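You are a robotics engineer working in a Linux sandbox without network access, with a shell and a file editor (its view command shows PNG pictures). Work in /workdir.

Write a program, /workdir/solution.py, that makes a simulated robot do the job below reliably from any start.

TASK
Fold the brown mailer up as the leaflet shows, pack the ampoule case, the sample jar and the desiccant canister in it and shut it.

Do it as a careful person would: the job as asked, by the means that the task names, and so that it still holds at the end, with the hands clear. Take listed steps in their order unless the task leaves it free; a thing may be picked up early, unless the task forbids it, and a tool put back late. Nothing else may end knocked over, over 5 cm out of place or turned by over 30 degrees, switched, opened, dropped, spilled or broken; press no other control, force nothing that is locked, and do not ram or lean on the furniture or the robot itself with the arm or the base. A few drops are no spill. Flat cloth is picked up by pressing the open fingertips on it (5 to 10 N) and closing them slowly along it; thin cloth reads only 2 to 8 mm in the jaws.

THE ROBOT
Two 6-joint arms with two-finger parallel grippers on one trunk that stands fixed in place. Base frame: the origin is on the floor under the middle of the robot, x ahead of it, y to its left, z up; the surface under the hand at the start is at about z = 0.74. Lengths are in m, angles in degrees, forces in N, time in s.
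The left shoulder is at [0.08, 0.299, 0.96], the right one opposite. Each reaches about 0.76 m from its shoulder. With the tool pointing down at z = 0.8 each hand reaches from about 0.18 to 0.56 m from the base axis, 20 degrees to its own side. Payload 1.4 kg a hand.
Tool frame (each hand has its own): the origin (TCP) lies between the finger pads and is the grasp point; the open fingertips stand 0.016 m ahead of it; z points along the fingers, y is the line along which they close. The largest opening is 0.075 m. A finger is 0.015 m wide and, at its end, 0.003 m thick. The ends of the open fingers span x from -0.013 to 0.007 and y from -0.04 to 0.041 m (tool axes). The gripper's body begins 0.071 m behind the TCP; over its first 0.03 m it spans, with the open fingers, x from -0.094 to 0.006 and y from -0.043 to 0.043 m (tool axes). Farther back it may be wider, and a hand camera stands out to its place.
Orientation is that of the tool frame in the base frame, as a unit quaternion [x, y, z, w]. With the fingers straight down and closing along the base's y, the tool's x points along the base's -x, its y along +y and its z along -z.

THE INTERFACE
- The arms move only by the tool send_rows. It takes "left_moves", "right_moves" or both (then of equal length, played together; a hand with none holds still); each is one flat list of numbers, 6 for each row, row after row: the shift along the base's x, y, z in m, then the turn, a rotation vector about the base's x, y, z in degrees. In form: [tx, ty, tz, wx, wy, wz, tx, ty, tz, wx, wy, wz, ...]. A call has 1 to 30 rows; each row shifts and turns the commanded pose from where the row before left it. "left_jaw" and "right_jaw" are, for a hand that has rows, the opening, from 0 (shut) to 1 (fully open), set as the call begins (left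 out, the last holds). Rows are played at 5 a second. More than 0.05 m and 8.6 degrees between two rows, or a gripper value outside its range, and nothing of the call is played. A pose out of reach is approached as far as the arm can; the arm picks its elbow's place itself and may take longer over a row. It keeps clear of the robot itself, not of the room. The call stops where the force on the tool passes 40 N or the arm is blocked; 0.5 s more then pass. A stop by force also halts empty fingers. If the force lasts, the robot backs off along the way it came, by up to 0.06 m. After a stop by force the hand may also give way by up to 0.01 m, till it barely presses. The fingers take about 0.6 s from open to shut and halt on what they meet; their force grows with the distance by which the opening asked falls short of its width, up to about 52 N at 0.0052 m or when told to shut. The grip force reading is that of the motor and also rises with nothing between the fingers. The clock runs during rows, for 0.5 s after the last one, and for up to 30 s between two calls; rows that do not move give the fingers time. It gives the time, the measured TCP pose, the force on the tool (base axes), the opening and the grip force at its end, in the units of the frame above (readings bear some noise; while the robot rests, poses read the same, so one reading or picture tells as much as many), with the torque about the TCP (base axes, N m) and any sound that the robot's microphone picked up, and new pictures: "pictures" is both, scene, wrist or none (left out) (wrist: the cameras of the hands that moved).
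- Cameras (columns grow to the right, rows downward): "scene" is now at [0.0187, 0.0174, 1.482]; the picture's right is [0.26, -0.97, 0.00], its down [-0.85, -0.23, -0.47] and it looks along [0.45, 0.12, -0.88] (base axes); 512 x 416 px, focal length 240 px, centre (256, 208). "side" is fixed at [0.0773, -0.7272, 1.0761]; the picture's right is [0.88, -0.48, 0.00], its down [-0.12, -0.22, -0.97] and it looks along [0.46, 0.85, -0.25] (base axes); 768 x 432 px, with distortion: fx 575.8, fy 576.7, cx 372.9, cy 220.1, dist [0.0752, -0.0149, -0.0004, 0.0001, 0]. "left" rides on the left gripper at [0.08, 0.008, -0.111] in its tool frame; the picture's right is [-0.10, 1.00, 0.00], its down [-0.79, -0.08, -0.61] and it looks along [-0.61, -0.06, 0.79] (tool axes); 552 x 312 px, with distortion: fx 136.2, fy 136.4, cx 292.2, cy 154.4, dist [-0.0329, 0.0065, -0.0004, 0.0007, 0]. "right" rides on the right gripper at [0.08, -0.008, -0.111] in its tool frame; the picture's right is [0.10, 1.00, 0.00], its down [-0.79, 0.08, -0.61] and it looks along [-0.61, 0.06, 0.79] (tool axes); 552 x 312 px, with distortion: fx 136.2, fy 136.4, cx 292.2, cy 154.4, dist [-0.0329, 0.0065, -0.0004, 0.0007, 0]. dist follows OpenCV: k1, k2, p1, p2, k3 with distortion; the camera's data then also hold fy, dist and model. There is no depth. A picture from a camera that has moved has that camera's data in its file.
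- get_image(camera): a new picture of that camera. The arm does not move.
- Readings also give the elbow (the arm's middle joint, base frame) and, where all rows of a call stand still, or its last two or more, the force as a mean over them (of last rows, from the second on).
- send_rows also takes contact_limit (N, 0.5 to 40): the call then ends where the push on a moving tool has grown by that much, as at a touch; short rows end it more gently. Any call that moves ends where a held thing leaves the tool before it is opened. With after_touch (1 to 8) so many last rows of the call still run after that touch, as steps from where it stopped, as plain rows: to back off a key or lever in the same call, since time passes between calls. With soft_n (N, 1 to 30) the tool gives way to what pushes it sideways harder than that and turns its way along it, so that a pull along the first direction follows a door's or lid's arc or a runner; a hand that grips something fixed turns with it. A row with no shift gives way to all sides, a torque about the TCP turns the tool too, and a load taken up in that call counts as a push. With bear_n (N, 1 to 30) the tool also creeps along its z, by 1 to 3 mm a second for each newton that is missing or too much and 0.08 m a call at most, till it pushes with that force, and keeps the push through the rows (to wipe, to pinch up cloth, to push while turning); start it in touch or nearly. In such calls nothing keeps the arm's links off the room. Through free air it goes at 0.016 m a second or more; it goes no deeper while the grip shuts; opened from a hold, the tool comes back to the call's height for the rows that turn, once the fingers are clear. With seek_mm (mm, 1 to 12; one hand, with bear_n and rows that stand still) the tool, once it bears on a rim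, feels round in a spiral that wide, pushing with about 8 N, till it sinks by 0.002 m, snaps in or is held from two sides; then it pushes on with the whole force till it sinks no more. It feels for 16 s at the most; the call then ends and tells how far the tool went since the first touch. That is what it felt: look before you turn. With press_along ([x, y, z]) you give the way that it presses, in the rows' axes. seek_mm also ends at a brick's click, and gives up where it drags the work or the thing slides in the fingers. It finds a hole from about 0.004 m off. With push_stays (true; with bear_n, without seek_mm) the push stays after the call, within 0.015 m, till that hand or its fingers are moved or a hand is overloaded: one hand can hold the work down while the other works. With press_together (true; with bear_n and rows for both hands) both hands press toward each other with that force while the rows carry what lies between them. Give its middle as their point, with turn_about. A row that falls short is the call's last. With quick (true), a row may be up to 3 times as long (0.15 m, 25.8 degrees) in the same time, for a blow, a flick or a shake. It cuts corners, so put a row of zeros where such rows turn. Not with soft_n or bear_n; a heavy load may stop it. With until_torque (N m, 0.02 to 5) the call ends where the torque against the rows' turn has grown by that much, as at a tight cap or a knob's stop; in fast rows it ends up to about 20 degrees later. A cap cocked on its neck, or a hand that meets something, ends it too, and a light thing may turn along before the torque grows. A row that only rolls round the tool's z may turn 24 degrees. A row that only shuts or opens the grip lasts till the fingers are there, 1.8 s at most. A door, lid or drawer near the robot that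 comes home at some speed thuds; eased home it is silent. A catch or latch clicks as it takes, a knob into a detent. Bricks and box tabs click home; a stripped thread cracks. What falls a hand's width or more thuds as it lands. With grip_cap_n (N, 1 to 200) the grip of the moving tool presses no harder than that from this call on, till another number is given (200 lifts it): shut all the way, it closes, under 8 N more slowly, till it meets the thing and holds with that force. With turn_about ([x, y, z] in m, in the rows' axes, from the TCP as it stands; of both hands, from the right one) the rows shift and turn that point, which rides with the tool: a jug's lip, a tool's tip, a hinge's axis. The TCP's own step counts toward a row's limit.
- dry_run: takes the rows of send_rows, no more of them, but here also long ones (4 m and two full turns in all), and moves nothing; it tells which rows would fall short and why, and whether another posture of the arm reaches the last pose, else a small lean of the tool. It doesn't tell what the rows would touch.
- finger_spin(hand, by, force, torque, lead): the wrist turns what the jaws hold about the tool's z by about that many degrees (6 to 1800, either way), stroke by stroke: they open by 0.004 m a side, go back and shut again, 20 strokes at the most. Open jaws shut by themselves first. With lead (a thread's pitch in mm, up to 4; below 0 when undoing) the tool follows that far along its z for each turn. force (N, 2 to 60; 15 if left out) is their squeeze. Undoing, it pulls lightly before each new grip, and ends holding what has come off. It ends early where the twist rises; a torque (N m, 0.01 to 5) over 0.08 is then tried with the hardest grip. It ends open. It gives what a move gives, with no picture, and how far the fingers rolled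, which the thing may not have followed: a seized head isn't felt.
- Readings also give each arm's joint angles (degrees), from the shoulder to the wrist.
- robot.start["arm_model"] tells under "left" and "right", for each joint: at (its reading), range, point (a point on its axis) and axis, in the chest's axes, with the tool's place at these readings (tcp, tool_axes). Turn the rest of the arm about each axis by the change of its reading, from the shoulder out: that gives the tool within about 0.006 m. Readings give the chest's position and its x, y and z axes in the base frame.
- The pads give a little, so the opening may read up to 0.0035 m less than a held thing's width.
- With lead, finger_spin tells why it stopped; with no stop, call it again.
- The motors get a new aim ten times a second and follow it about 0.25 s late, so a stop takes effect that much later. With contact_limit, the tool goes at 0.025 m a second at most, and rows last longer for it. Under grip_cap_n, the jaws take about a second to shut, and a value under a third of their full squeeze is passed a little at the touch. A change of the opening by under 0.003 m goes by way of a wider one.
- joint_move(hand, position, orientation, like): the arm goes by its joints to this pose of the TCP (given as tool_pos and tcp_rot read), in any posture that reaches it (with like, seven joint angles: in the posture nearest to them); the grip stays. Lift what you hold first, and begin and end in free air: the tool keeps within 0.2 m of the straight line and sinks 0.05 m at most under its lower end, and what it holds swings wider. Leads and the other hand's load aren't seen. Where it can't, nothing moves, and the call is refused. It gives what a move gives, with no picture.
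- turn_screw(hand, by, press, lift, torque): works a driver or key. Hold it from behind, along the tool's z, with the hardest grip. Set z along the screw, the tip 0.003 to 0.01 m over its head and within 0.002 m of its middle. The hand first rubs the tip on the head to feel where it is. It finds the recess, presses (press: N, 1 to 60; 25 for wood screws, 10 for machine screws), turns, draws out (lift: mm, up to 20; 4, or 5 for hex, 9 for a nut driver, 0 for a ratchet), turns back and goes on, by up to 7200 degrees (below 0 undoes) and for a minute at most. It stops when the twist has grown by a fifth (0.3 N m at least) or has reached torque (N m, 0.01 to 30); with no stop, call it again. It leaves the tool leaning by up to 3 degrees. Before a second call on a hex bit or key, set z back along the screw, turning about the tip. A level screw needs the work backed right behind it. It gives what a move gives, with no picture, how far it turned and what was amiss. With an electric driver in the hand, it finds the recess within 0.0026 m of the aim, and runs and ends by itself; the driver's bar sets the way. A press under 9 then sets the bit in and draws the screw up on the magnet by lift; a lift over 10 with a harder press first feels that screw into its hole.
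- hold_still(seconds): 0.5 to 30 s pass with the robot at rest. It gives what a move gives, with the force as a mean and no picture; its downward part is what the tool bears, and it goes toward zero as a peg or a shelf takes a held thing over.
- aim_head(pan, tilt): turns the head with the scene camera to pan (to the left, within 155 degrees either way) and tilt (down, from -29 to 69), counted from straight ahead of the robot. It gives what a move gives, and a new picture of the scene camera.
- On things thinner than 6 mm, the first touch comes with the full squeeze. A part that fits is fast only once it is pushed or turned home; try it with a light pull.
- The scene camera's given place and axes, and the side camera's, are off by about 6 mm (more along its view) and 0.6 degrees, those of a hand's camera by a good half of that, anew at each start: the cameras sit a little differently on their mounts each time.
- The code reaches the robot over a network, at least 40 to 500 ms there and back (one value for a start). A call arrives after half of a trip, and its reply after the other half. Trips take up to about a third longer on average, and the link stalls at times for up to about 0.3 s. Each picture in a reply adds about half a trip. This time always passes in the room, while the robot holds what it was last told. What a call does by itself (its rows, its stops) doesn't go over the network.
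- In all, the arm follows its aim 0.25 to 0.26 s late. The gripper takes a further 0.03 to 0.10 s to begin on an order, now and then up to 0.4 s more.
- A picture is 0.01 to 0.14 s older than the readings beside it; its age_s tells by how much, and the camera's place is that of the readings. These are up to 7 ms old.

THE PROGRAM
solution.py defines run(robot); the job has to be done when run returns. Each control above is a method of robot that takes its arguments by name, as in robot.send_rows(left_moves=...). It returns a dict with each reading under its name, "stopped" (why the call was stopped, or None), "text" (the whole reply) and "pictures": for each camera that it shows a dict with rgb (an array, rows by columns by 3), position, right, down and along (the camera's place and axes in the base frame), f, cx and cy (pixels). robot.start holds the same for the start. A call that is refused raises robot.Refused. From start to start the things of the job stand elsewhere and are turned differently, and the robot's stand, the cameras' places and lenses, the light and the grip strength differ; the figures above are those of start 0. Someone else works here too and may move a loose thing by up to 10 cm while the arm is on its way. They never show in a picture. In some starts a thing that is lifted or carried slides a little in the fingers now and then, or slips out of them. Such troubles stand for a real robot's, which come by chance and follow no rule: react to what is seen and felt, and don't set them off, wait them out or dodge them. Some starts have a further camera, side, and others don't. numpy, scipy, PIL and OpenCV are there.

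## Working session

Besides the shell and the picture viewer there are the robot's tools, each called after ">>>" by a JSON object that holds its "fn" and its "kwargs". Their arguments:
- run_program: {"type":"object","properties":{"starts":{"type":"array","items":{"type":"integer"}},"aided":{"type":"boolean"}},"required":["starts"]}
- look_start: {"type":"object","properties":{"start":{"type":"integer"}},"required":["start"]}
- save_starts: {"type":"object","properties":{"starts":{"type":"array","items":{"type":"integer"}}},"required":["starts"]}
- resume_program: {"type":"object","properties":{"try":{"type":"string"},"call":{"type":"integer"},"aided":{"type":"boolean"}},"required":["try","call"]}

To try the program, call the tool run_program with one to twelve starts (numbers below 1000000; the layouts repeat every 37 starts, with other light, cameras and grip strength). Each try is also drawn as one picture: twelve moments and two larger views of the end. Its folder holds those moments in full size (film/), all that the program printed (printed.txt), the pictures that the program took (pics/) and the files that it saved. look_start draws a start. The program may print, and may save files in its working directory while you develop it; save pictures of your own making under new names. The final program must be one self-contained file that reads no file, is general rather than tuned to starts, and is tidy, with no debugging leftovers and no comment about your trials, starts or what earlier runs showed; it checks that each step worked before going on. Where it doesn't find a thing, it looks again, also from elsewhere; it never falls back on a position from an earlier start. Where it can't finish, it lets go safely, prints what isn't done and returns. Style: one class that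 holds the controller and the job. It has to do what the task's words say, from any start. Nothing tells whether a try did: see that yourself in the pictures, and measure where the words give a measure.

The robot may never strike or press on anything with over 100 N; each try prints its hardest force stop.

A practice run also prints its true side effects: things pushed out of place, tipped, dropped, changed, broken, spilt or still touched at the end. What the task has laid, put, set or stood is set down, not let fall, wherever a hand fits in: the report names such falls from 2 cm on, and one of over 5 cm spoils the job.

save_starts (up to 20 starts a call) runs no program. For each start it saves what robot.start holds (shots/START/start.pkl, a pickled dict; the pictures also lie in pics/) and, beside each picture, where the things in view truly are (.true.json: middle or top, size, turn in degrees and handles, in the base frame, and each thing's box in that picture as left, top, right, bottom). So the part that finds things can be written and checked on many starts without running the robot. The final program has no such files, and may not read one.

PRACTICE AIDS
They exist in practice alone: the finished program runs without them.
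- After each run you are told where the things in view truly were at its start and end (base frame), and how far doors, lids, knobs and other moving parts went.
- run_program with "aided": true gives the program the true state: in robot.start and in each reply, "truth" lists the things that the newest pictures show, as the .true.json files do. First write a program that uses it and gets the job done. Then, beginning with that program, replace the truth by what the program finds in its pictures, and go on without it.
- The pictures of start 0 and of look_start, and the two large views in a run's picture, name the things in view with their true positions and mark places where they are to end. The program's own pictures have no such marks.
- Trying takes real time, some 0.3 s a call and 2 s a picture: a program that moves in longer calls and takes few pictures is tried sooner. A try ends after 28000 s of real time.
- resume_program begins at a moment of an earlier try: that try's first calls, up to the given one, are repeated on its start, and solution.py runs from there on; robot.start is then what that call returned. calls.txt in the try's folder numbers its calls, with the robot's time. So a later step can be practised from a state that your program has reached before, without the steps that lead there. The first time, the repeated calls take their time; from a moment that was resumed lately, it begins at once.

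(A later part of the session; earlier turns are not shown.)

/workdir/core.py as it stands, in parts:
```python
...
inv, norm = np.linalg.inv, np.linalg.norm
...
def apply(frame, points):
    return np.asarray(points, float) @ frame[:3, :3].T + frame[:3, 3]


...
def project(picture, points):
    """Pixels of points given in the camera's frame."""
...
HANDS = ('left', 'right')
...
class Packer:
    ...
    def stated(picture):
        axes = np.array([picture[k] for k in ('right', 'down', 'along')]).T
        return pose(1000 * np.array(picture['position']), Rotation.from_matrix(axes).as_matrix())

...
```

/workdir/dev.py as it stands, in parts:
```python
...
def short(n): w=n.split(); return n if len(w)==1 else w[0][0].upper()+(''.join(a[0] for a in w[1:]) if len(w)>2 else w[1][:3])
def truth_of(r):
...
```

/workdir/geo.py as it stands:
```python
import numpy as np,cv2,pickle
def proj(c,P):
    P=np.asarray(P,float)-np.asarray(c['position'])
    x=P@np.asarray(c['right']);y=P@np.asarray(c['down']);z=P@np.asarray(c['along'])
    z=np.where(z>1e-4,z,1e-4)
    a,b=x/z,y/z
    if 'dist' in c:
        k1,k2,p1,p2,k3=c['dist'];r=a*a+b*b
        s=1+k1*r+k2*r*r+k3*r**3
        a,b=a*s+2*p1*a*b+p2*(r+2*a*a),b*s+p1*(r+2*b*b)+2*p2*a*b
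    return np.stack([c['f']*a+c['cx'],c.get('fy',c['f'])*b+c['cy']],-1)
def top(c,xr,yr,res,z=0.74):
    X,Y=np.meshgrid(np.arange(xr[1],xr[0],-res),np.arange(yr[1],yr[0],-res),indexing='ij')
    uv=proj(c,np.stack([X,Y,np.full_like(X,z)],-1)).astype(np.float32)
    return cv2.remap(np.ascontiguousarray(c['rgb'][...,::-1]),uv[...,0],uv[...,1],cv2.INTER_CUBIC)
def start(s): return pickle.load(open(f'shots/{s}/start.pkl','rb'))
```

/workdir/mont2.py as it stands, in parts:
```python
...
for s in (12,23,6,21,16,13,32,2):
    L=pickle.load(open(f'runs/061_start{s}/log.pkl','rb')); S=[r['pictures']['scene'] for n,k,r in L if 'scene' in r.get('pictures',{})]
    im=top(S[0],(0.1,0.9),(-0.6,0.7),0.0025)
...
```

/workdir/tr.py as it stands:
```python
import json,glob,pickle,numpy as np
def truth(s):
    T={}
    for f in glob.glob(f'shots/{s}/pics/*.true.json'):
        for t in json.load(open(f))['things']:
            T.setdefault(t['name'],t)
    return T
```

```bash
cd /workdir; cat runs/060_start36/out.txt | cut -c1-130; nproc; free -g; python -c "
import pickle
l=pickle.load(open('runs/060_start36/log.pkl','rb'))
print(l[5][2]['text']); print(l[5][2].keys())
"
```

```text
158 deep L -77,1,11 e 5,1,1 F -1,0,-3 g36.0 Linn=54 
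159 squeeze 8.7 [-87.3   0.9  11. ] [-2.1, -2.9, 20.2] Linn=111 Lrim=70
160 drag L -88,3,6 e 2,3,2 F -5,0,-17 g9.0 Linn=99 Lrim=81  heard: click, click
[-1.7, -4.7, 19.9] 10.9
161 ease L -87,2,4 e 3,2,-3 F -1,-1,1 g9.0  
162 open 2 Linn=98
resync right 0,-2,0
resync left -2,-2,1
171 up R 93,0,100 e -7,0,2 F 2,-1,3 Lrim=82 Rbe=89 Rfe=89 Rinn=5 Rout=88 Rrim=6 M=411,80,-98/0 
175 flat R 69,-1,43 e 1,-1,-4 F -1,0,0 g56.3 Rbe=90 Rfe=90 Rinn=11 Rout=90 Rrim=89 
176 roll28 R 70,0,27 e -1,0,0 F -1,0,-3 g50.1 Rinn=26 Rrim=99 
177 roll48 R 76,0,22 e -1,0,3 F -2,1,-5 g40.4 Rinn=42 
178 deep R 78,3,17 e -4,3,7 F -1,1,-6 g35.7 Rinn=50 
179 squeeze 8.8 [90.   1.  15.7] [-1.2, -1.3, 21.8] Rinn=111 Rrim=69
180 drag R 91,1,3 e 1,1,-1 F 5,0,-17 g9.1 Rinn=97 Rrim=84  heard: click, click
[0.5, 4.2, 17.3] 10.1
181 ease R 89,1,5 e -1,1,1 F -1,1,-2 g9.1  
182 open 2 Rinn=96 Rrim=83
  see right 357 178 413,78,-98
  see left 331 188 413,79,-98
  see scene 385 305 413,79,-98
189 sides back=89 Linn=97 M=412,80,-98/0
194 in L -106,104,97 e 0,1,-4 F 0,0,0 g44.4  ?front 
194 in R 99,104,105 e -7,1,4 F 5,-2,2 g44.6  ?front 
196 grasp L -102,97,108 e 1,2,-2 F 0,0,-2 g2.0 Lwin=23 lid=-48 Rwin=25 M=414,80,-98/1 ?front 
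196 grasp R 98,101,113 e -5,6,3 F 3,-2,0 g2.1  ?front 
197 fold L -97,92,115 e -1,2,-1 F 0,0,-1 g2.0 back=90 Lwin=53 lid=-47 Rwin=107 M=411,85,-101/2 ?front 
197 fold R 72,91,122 e -2,4,3 F -1,1,-1 g2.0  ?front 
199 fold2 L -74,87,118 e 0,0,0 F 0,0,0 g2.0 Lwin=112 Rwin=48 M=409,84,-100/2 ?front 
199 fold2 R 91,92,119 e -5,3,3 F 3,-1,1 g2.2  ?front 
200 back L -98,90,116 e -3,1,-1 F 1,1,0 g2.0 back=87 Lwin=57 lid=-46 Rwin=55 M=409,84,-100/3 ?front 
200 back R 89,93,119 e -6,5,2 F 4,-3,4 g2.2  ?front 
201 off L -123,67,143 e -4,2,0 F 1,0,0 g30.3 back=89 M=409,84,-100/0 ?front 
201 off R 113,64,142 e -7,-1,0 F 4,-3,4 g30.2  ?front 
202 out L -145,102,105 e -2,3,-1 F 0,-1,0 g47.2  ?front 
202 out R 137,97,107 e -6,-2,1 F 4,-2,-1 g47.4  ?front 
203 push L -78,102,102 e -6,5,-7 F 2,-2,0 g47.1 back=90 Lwin=109 Rwin=143 M=403,71,-96/4 ?front 
203 push R 67,102,108 e -5,5,0 F 4,-2,1 g47.4  ?front 
205 148 L -71,101,103 e -12,4,-5 F 3,1,0 g28.9 Lwin=125 lid=-47 Rwin=155 M=401,72,-96/7 ?front 
205 148 R 62,106,105 e 3,9,-2 F 1,-3,2 g29.3  ?front 
207 pinch 9.9 16.9 Lwin=172 lid=-40 Rwin=172 M=404,76,-96/7 ?front
209 open L -75,100,109 e -3,4,1 F 0,-2,-1 g46.9 Lwin=116 lid=-44 Rwin=135 M=403,78,-97/9 ?front 
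209 open R 65,96,105 e -7,-1,-3 F 5,-1,1 g47.0  ?front 
210 off L -138,96,112 e -2,3,0 F 0,-2,0 g46.9 back=89 Lwin=100 Rwin=101 M=402,78,-97/0 ?front 
210 off R 131,91,110 e -6,-2,-3 F 4,-1,1 g47.0  ?front 
  see right 334 161 403,78,-97
  see left 323 143 404,78,-97
  see scene 422 344 404,78,-97
213 wings 
217 hold L -91,-13,59 e -1,-3,-5 F 0,-1,-28 back=90 
220 behind R 51,163,125 e -7,-1,1 F 3,-1,1  
221 lid40 R 54,-19,159 e -4,1,-3 F 4,-2,2 lid=39 tuck=0 M=401,78,-97/0 
223 lid88 R 53,-70,67 e -5,1,-3 F 5,-1,4 tuck=1 ?back 
225 off R 102,2,184 e -6,2,1 F 4,-1,2 Lwin=99 lid=50 
227 in R 23,-50,143 e -5,-2,-2 F 0,1,0 g50.1  
229 fold R 21,60,169 e -7,-1,8 F 1,0,0 g2.1 back=83 lid=-8 tuck=99 M=403,78,-96/1 
231 back R 19,9,178 e -9,0,4 F 1,0,0 g2.1 lid=21 tuck=52 M=403,77,-96/1 
233 off R 20,-43,185 e -8,-1,-4 F 0,1,0 g50.1 lid=20 M=403,77,-96/0 
235 over R 3,33,195 e -7,0,2 F 0,1,-1 g55.7 lid=17 
236 88 R 5,21,145 e -5,1,-8 F 0,3,-3 g56.2 back=84 lid=30 tuck=96 
(20, 99)
237 112 R 7,13,121 e -3,2,-4 F -1,5,-4 g56.4 back=83 lid=43 Rwin=100 tuck=116 
(33, 118)
239 44 R 8,8,115 e -2,4,-7 F 1,4,-2 g44.2 lid=47 M=407,77,-94/0 
240 grip 37.3 (35, 126) lid=46 M=408,77,-93/0
242 enter R 8,-23,82 e -2,-3,-3 F -1,1,-3 g29.2 back=87 lid=74 
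(64, 110)
245 loose R 7,-25,75 e -3,-5,-6 F -1,0,-3 g43.3 lid=77 tuck=98 ?back 
246 80 R 6,-29,72 e -4,-2,-7 F 2,-2,-1 g43.3 lid=86 tuck=93 
248 press R 5,-33,62 e -5,-3,-8 F 3,-2,-5 g43.0 back=88 lid=95 tuck=84 
250 off R 5,-28,124 e -5,1,-6 F 1,0,1 g43.0  
  see right 364 278 411,74,-94
  see left 295 173 410,75,-93
  see scene 387 350 409,75,-93
254 done M=408,76,-93/0
]),'o',s.where(OTHER[hs[0]])] if hs else []),s.tr(),*s.sounds())
                                                                                                                                  
  File "/workdir/dev.py", line 54, in tr
    B,A=truth_of(s.robot.truth); s.true.update(A)
        ~~~~~~~~^^^^^^^^^^^^^^^
  File "/workdir/dev.py", line 16, in truth_of
    if w[1]=='ear' and w[0] not in A and B is not None:
       ~^^^
IndexError: list index out of range

2
               total        used        free      shared  buff/cache   available
Mem:               3           0           3           0           0           3
Swap:              0           0           0
time: 356.3
left_tool_pos: [0.4196, 0.1695, 0.8293]
left_tcp_rot: [0.087, 0.993, 0.007, 0.084]
left_force: [1.4, -0.5, -1.4]
left_wrist_torque: [-0.02, -0.05, 0.02]
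left_finger_gap: 0.0302
left_finger_force: 0.1
left_joint angles: [20.2, 32.2, 0.0, 97.4, 41.4, 93.2, 9.9]
left_elbow: [0.2095, 0.2413, 1.1839]
right_tool_pos: [0.392, 0.0439, 0.7623]
right_tcp_rot: [0.106, 0.965, 0.136, 0.198]
right_force: [-2.5, -1.1, 20.2]
right_wrist_torque: [-0.07, 0.01, -0.01]
right_finger_gap: 0.0
right_finger_force: 41.6
right_joint angles: [44.3, 42.5, 0.0, 101.8, 8.8, 97.4, 55.0]
right_elbow: [0.1996, -0.1611, 1.1565]
left joints allow a turn about the tool's z of: [130.0, -110.0]
chest position: [-0.0003, 0.0, 0.96]
chest axes: [[1.0, 0.0, 0.0003], [0.0, 1.0, 0.0001], [-0.0003, -0.0001, 1.0]]
head pan, tilt: [9.6, 59.8]
stops so far: 1
dict_keys(['stopped', 'text', 'time', 'left_tool_pos', 'left_tcp_rot', 'left_force', 'left_wrist_torque', 'left_finger_gap', 'left_finger_force', 'left_joint angles', 'left_elbow', 'right_tool_pos', 'right_tcp_rot', 'right_force', 'right_wrist_torque', 'right_finger_gap', 'right_finger_force', 'right_joint angles', 'right_elbow', "left joints allow a turn about the tool's z of", 'chest position', 'chest axes', 'head pan, tilt', 'stops so far', 'truth', 'pictures'])
```

```bash
cd /workdir; cat > t1.py <<'E'
import pickle,numpy as np,cv2
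from core import *
rows=[]
for r,idx in(('049',(0,1,2)),('049',(6,7,8)),('051',(0,1,2)),('060',(3,4,5))):
    D=pickle.load(open(f'runs/{r}_start36/data.pkl','rb')); row=[]
    for i in idx:
        p=D[i]['pic']; im=p['rgb'][...,::-1]
        B=D[i]['B']; u,v=project(p,apply(inv(Packer.stated(p)),(B[0],B[1],770)))
        w=110 if p['name']!='scene' else 85
        row.append(cv2.resize(cv2.getRectSubPix(np.ascontiguousarray(im),(2*w,int(1.4*w)),(float(u),float(v))),(500,350),interpolation=cv2.INTER_CUBIC))
    rows.append(np.hstack(row))
cv2.imwrite('v/a.png',np.vstack(rows))
E
python t1.py
```

```text
(no output)
```

View /workdir/v/a.png

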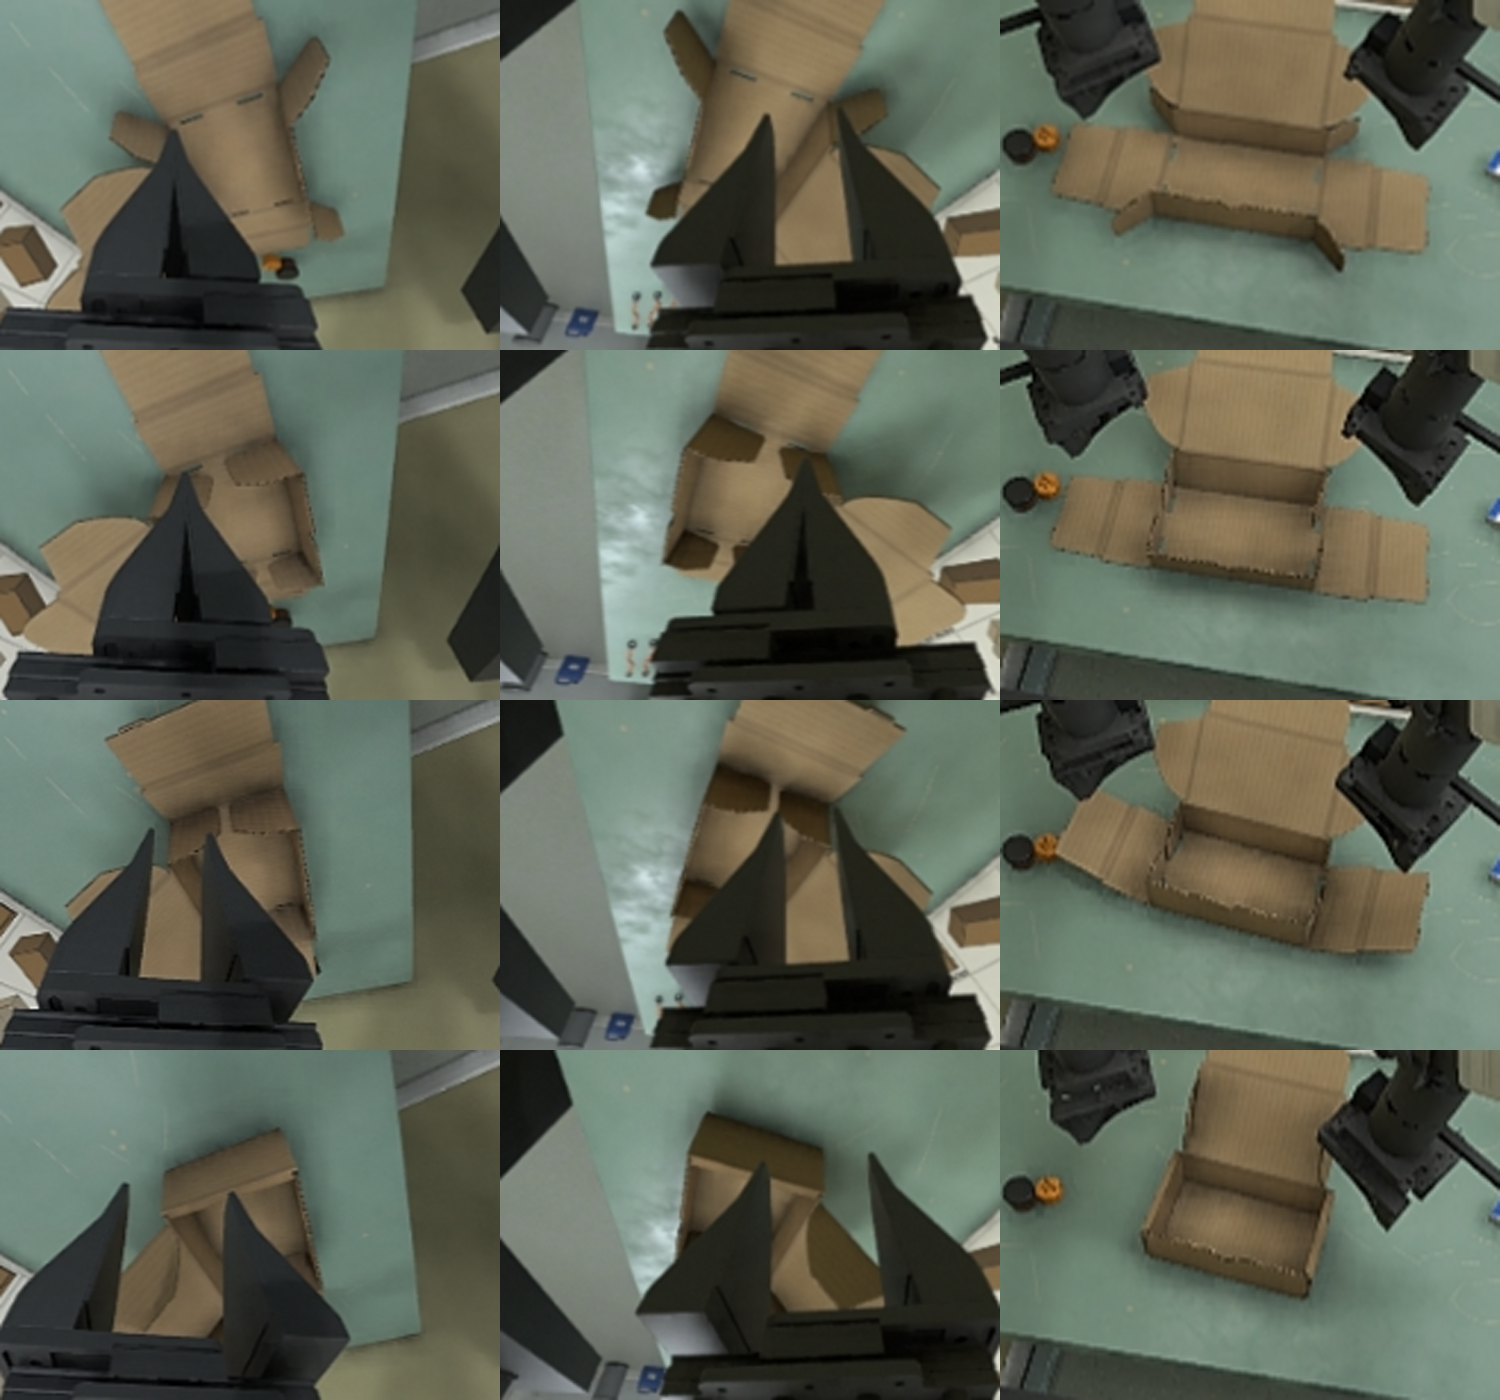

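```bash
cd /workdir; cat > t1.py <<'E'
import pickle,numpy as np,cv2
from geo import *
ims=[]
for s in (12,23,6,21,16,13,32,2):
    L=pickle.load(open(f'runs/061_start{s}/log.pkl','rb'))
    pics=[r['pictures']['scene'] for n,k,r in L if 'scene' in r.get('pictures',{})]
    im=top(pics[0],(0.1,0.8),(-0.62,0.62),0.0031)
    cv2.putText(im,str(s),(4,18),0,0.6,(0,0,255),2); ims.append(im)
cv2.imwrite('v/a.png',np.vstack([np.hstack(ims[i:i+4]) for i in (0,4)]))
E
python t1.py; python - <<'E'
import pickle,numpy as np,sys
sys.path.insert(0,'/workdir')
from dev import *
for r,idx in(('051',range(0,9)),):
    L=pickle.load(open(f'/workdir/runs/{r}_start36/log.pkl','rb'))
    for i in idx:
        B,A=truth_of(L[i][2]); print(i,B,{short(k):round(v) for k,v in A.items() if 'ear' in k or k in('front','back')})
for r in('051','040','058','056','053'):
    L=pickle.load(open(f'/workdir/runs/{r}_start36/log.pkl','rb'))
    for n,k,x in L:
        for l in x['text'].split('\n'):
            if 'reach' in l: print(r,l[:330]); print([x[h+'_joint angles'] for h in HANDS])
from tr import truth
for k,v in truth(36).items():
    if 'mailer' not in k: print(v)
E
```

```text
0 [404.  75. -90.   0.] {'Rfe': 88, 'Rbe': 99, 'Lfe': 89, 'Lbe': 90, 'front': 80, 'back': 76}
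1 [404.  75. -90.   0.] {'Rfe': 88, 'Rbe': 99, 'front': 79, 'back': 76, 'Lfe': 89}
2 [404.  75. -90.   0.] {'Rbe': 99, 'Rfe': 88, 'back': 76, 'front': 79, 'Lbe': 90}
3 [404.  75. -90.   0.] {'Rbe': 99, 'Rfe': 88, 'back': 76, 'front': 79, 'Lbe': 90}
4 [404.  75. -90.   0.] {'Rbe': 99, 'Rfe': 88, 'back': 76, 'front': 79, 'Lbe': 90}
5 [404.  73. -90.   0.] {'Rbe': 91, 'Rfe': 88, 'back': 76, 'front': 79, 'Lbe': 90, 'Lfe': 89}
6 [412.  38. -93.  55.] {'Rbe': 88, 'Rfe': 87, 'back': 91, 'front': 79, 'Lbe': 90, 'Lfe': 89}
7 [415.  77. -96.   0.] {'Rbe': 85, 'Rfe': 87, 'back': 90, 'front': 79, 'Lbe': 90, 'Lfe': 89}
8 [415.  77. -95.   0.] {'Rbe': 85, 'Rfe': 87, 'back': 90, 'front': 79, 'Lbe': 90, 'Lfe': 89}
051 right hand out of reach, approached as far as the arm can: row 1 (row 1: the arm can't take that pose from this posture; short by 0.0 m and 3.0 degrees)
[[20.6, 35.1, 0.0, 116.5, 7.7, 81.8, 16.6], [41.4, 43.9, 0.0, 88.3, 33.3, 98.2, 50.1]]
040 right hand out of reach, approached as far as the arm can: row 13 (row 13: the arm would meet the other arm; short by 0.008 m and 2.0 degrees)
[[5.6, -0.4, 0.0, 110.6, 72.0, 91.6, -46.0], [58.7, 52.4, 0.0, 59.3, 48.6, 107.6, 59.5]]
040 right hand out of reach, approached as far as the arm can: row 1 (row 1: the arm would meet the other arm; short by 0.016 m and 2.0 degrees)
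[[5.6, -0.4, 0.0, 110.6, 72.0, 91.6, -46.0], [58.7, 52.4, 0.0, 59.3, 48.6, 107.6, 59.5]]
056 right hand out of reach, approached as far as the arm can: row 13 (row 13: joint 4 at its end (1 is at the shoulder); short by 0.008 m and 3.0 degrees)
[[9.6, 32.4, 0.0, 107.7, 32.0, 66.4, 9.3], [58.4, 47.8, 0.0, 125.9, -88.0, 126.7, -88.8]]
053 right hand out of reach, approached as far as the arm can: row 6 (row 6: the arm would meet the robot's body; short by 0.004 m and 0.0 degrees)
[[8.6, 35.7, 0.0, 101.2, 36.0, 65.6, 4.3], [68.1, 44.4, 0.0, 123.1, -92.3, 134.0, -89.0]]
{'name': 'ampoule case', 'centre': [0.468, -0.249, 0.749], 'size': [0.07, 0.03, 0.018], 'yaw': -117.0, 'tilt': 0, 'foot_top_z': [0.74, 0.758], 'box': [439, 352, 475, 409]}
{'name': 'sample jar', 'centre': [0.409, 0.336, 0.752], 'size': [0.037, 0.037, 0.025], 'yaw': 157.0, 'tilt': 0, 'foot_top_z': [0.74, 0.765], 'box': [323, 192, 342, 209]}
{'name': 'desiccant canister', 'centre': [0.53, 0.244, 0.748], 'size': [0.03, 0.03, 0.017], 'yaw': 15.0, 'tilt': 0, 'foot_top_z': [0.74, 0.757], 'box': [394, 207, 409, 221]}
```

View /workdir/v/a.png

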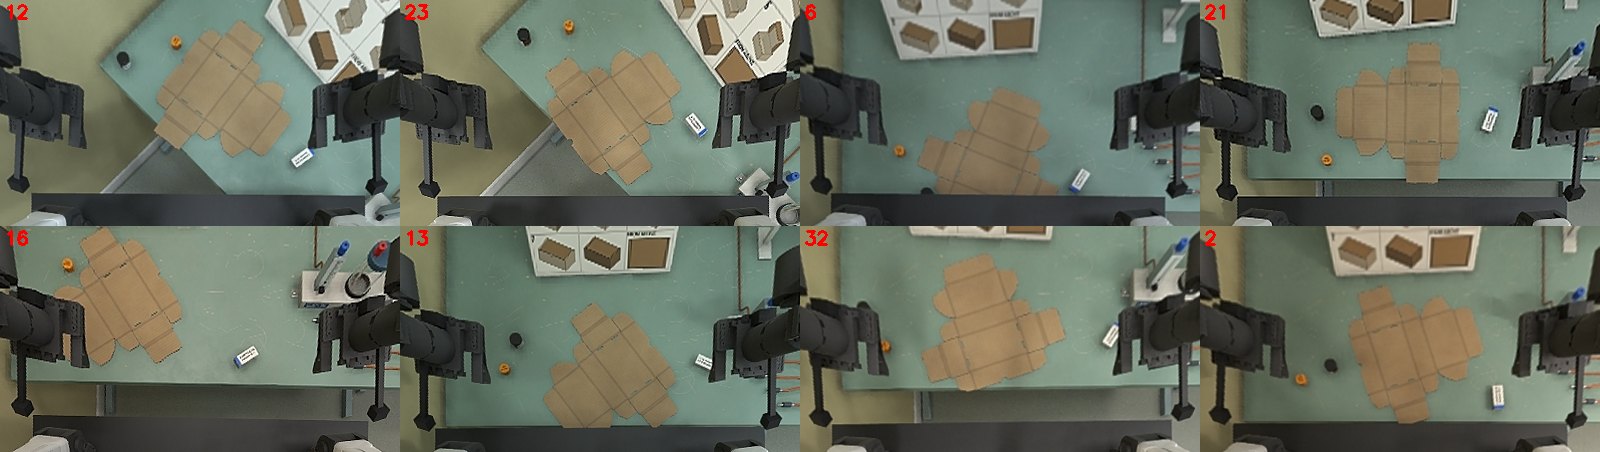

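```bash
cd /workdir; cat > t1.py <<'E'
import pickle,numpy as np,cv2
from geo import *; from tr import truth
rows=[]
for n in('ampoule case','sample jar','desiccant canister'):
  for cam in('wrist','scene'):
    row=[]
    for s in (12,23,6,21,16,13,32,2):
        L=pickle.load(open(f'runs/061_start{s}/log.pkl','rb')); t=truth(s).get(n)
        if t is None: row.append(np.zeros((160,160,3),np.uint8)); continue
        c={'scene':'scene','wrist':'right' if n[0]=='a' else 'left'}[cam]
        p=[r['pictures'][c] for _,k,r in L if c in r.get('pictures',{})][0]
        u,v=proj(p,t['centre']); row.append(cv2.resize(cv2.getRectSubPix(np.ascontiguousarray(p['rgb'][...,::-1]),(48,48),(float(u),float(v))),(160,160),interpolation=cv2.INTER_CUBIC))
    rows.append(np.hstack(row))
cv2.imwrite('v/a.png',np.vstack(rows))
E
python t1.py
```

```text
(no output)
```

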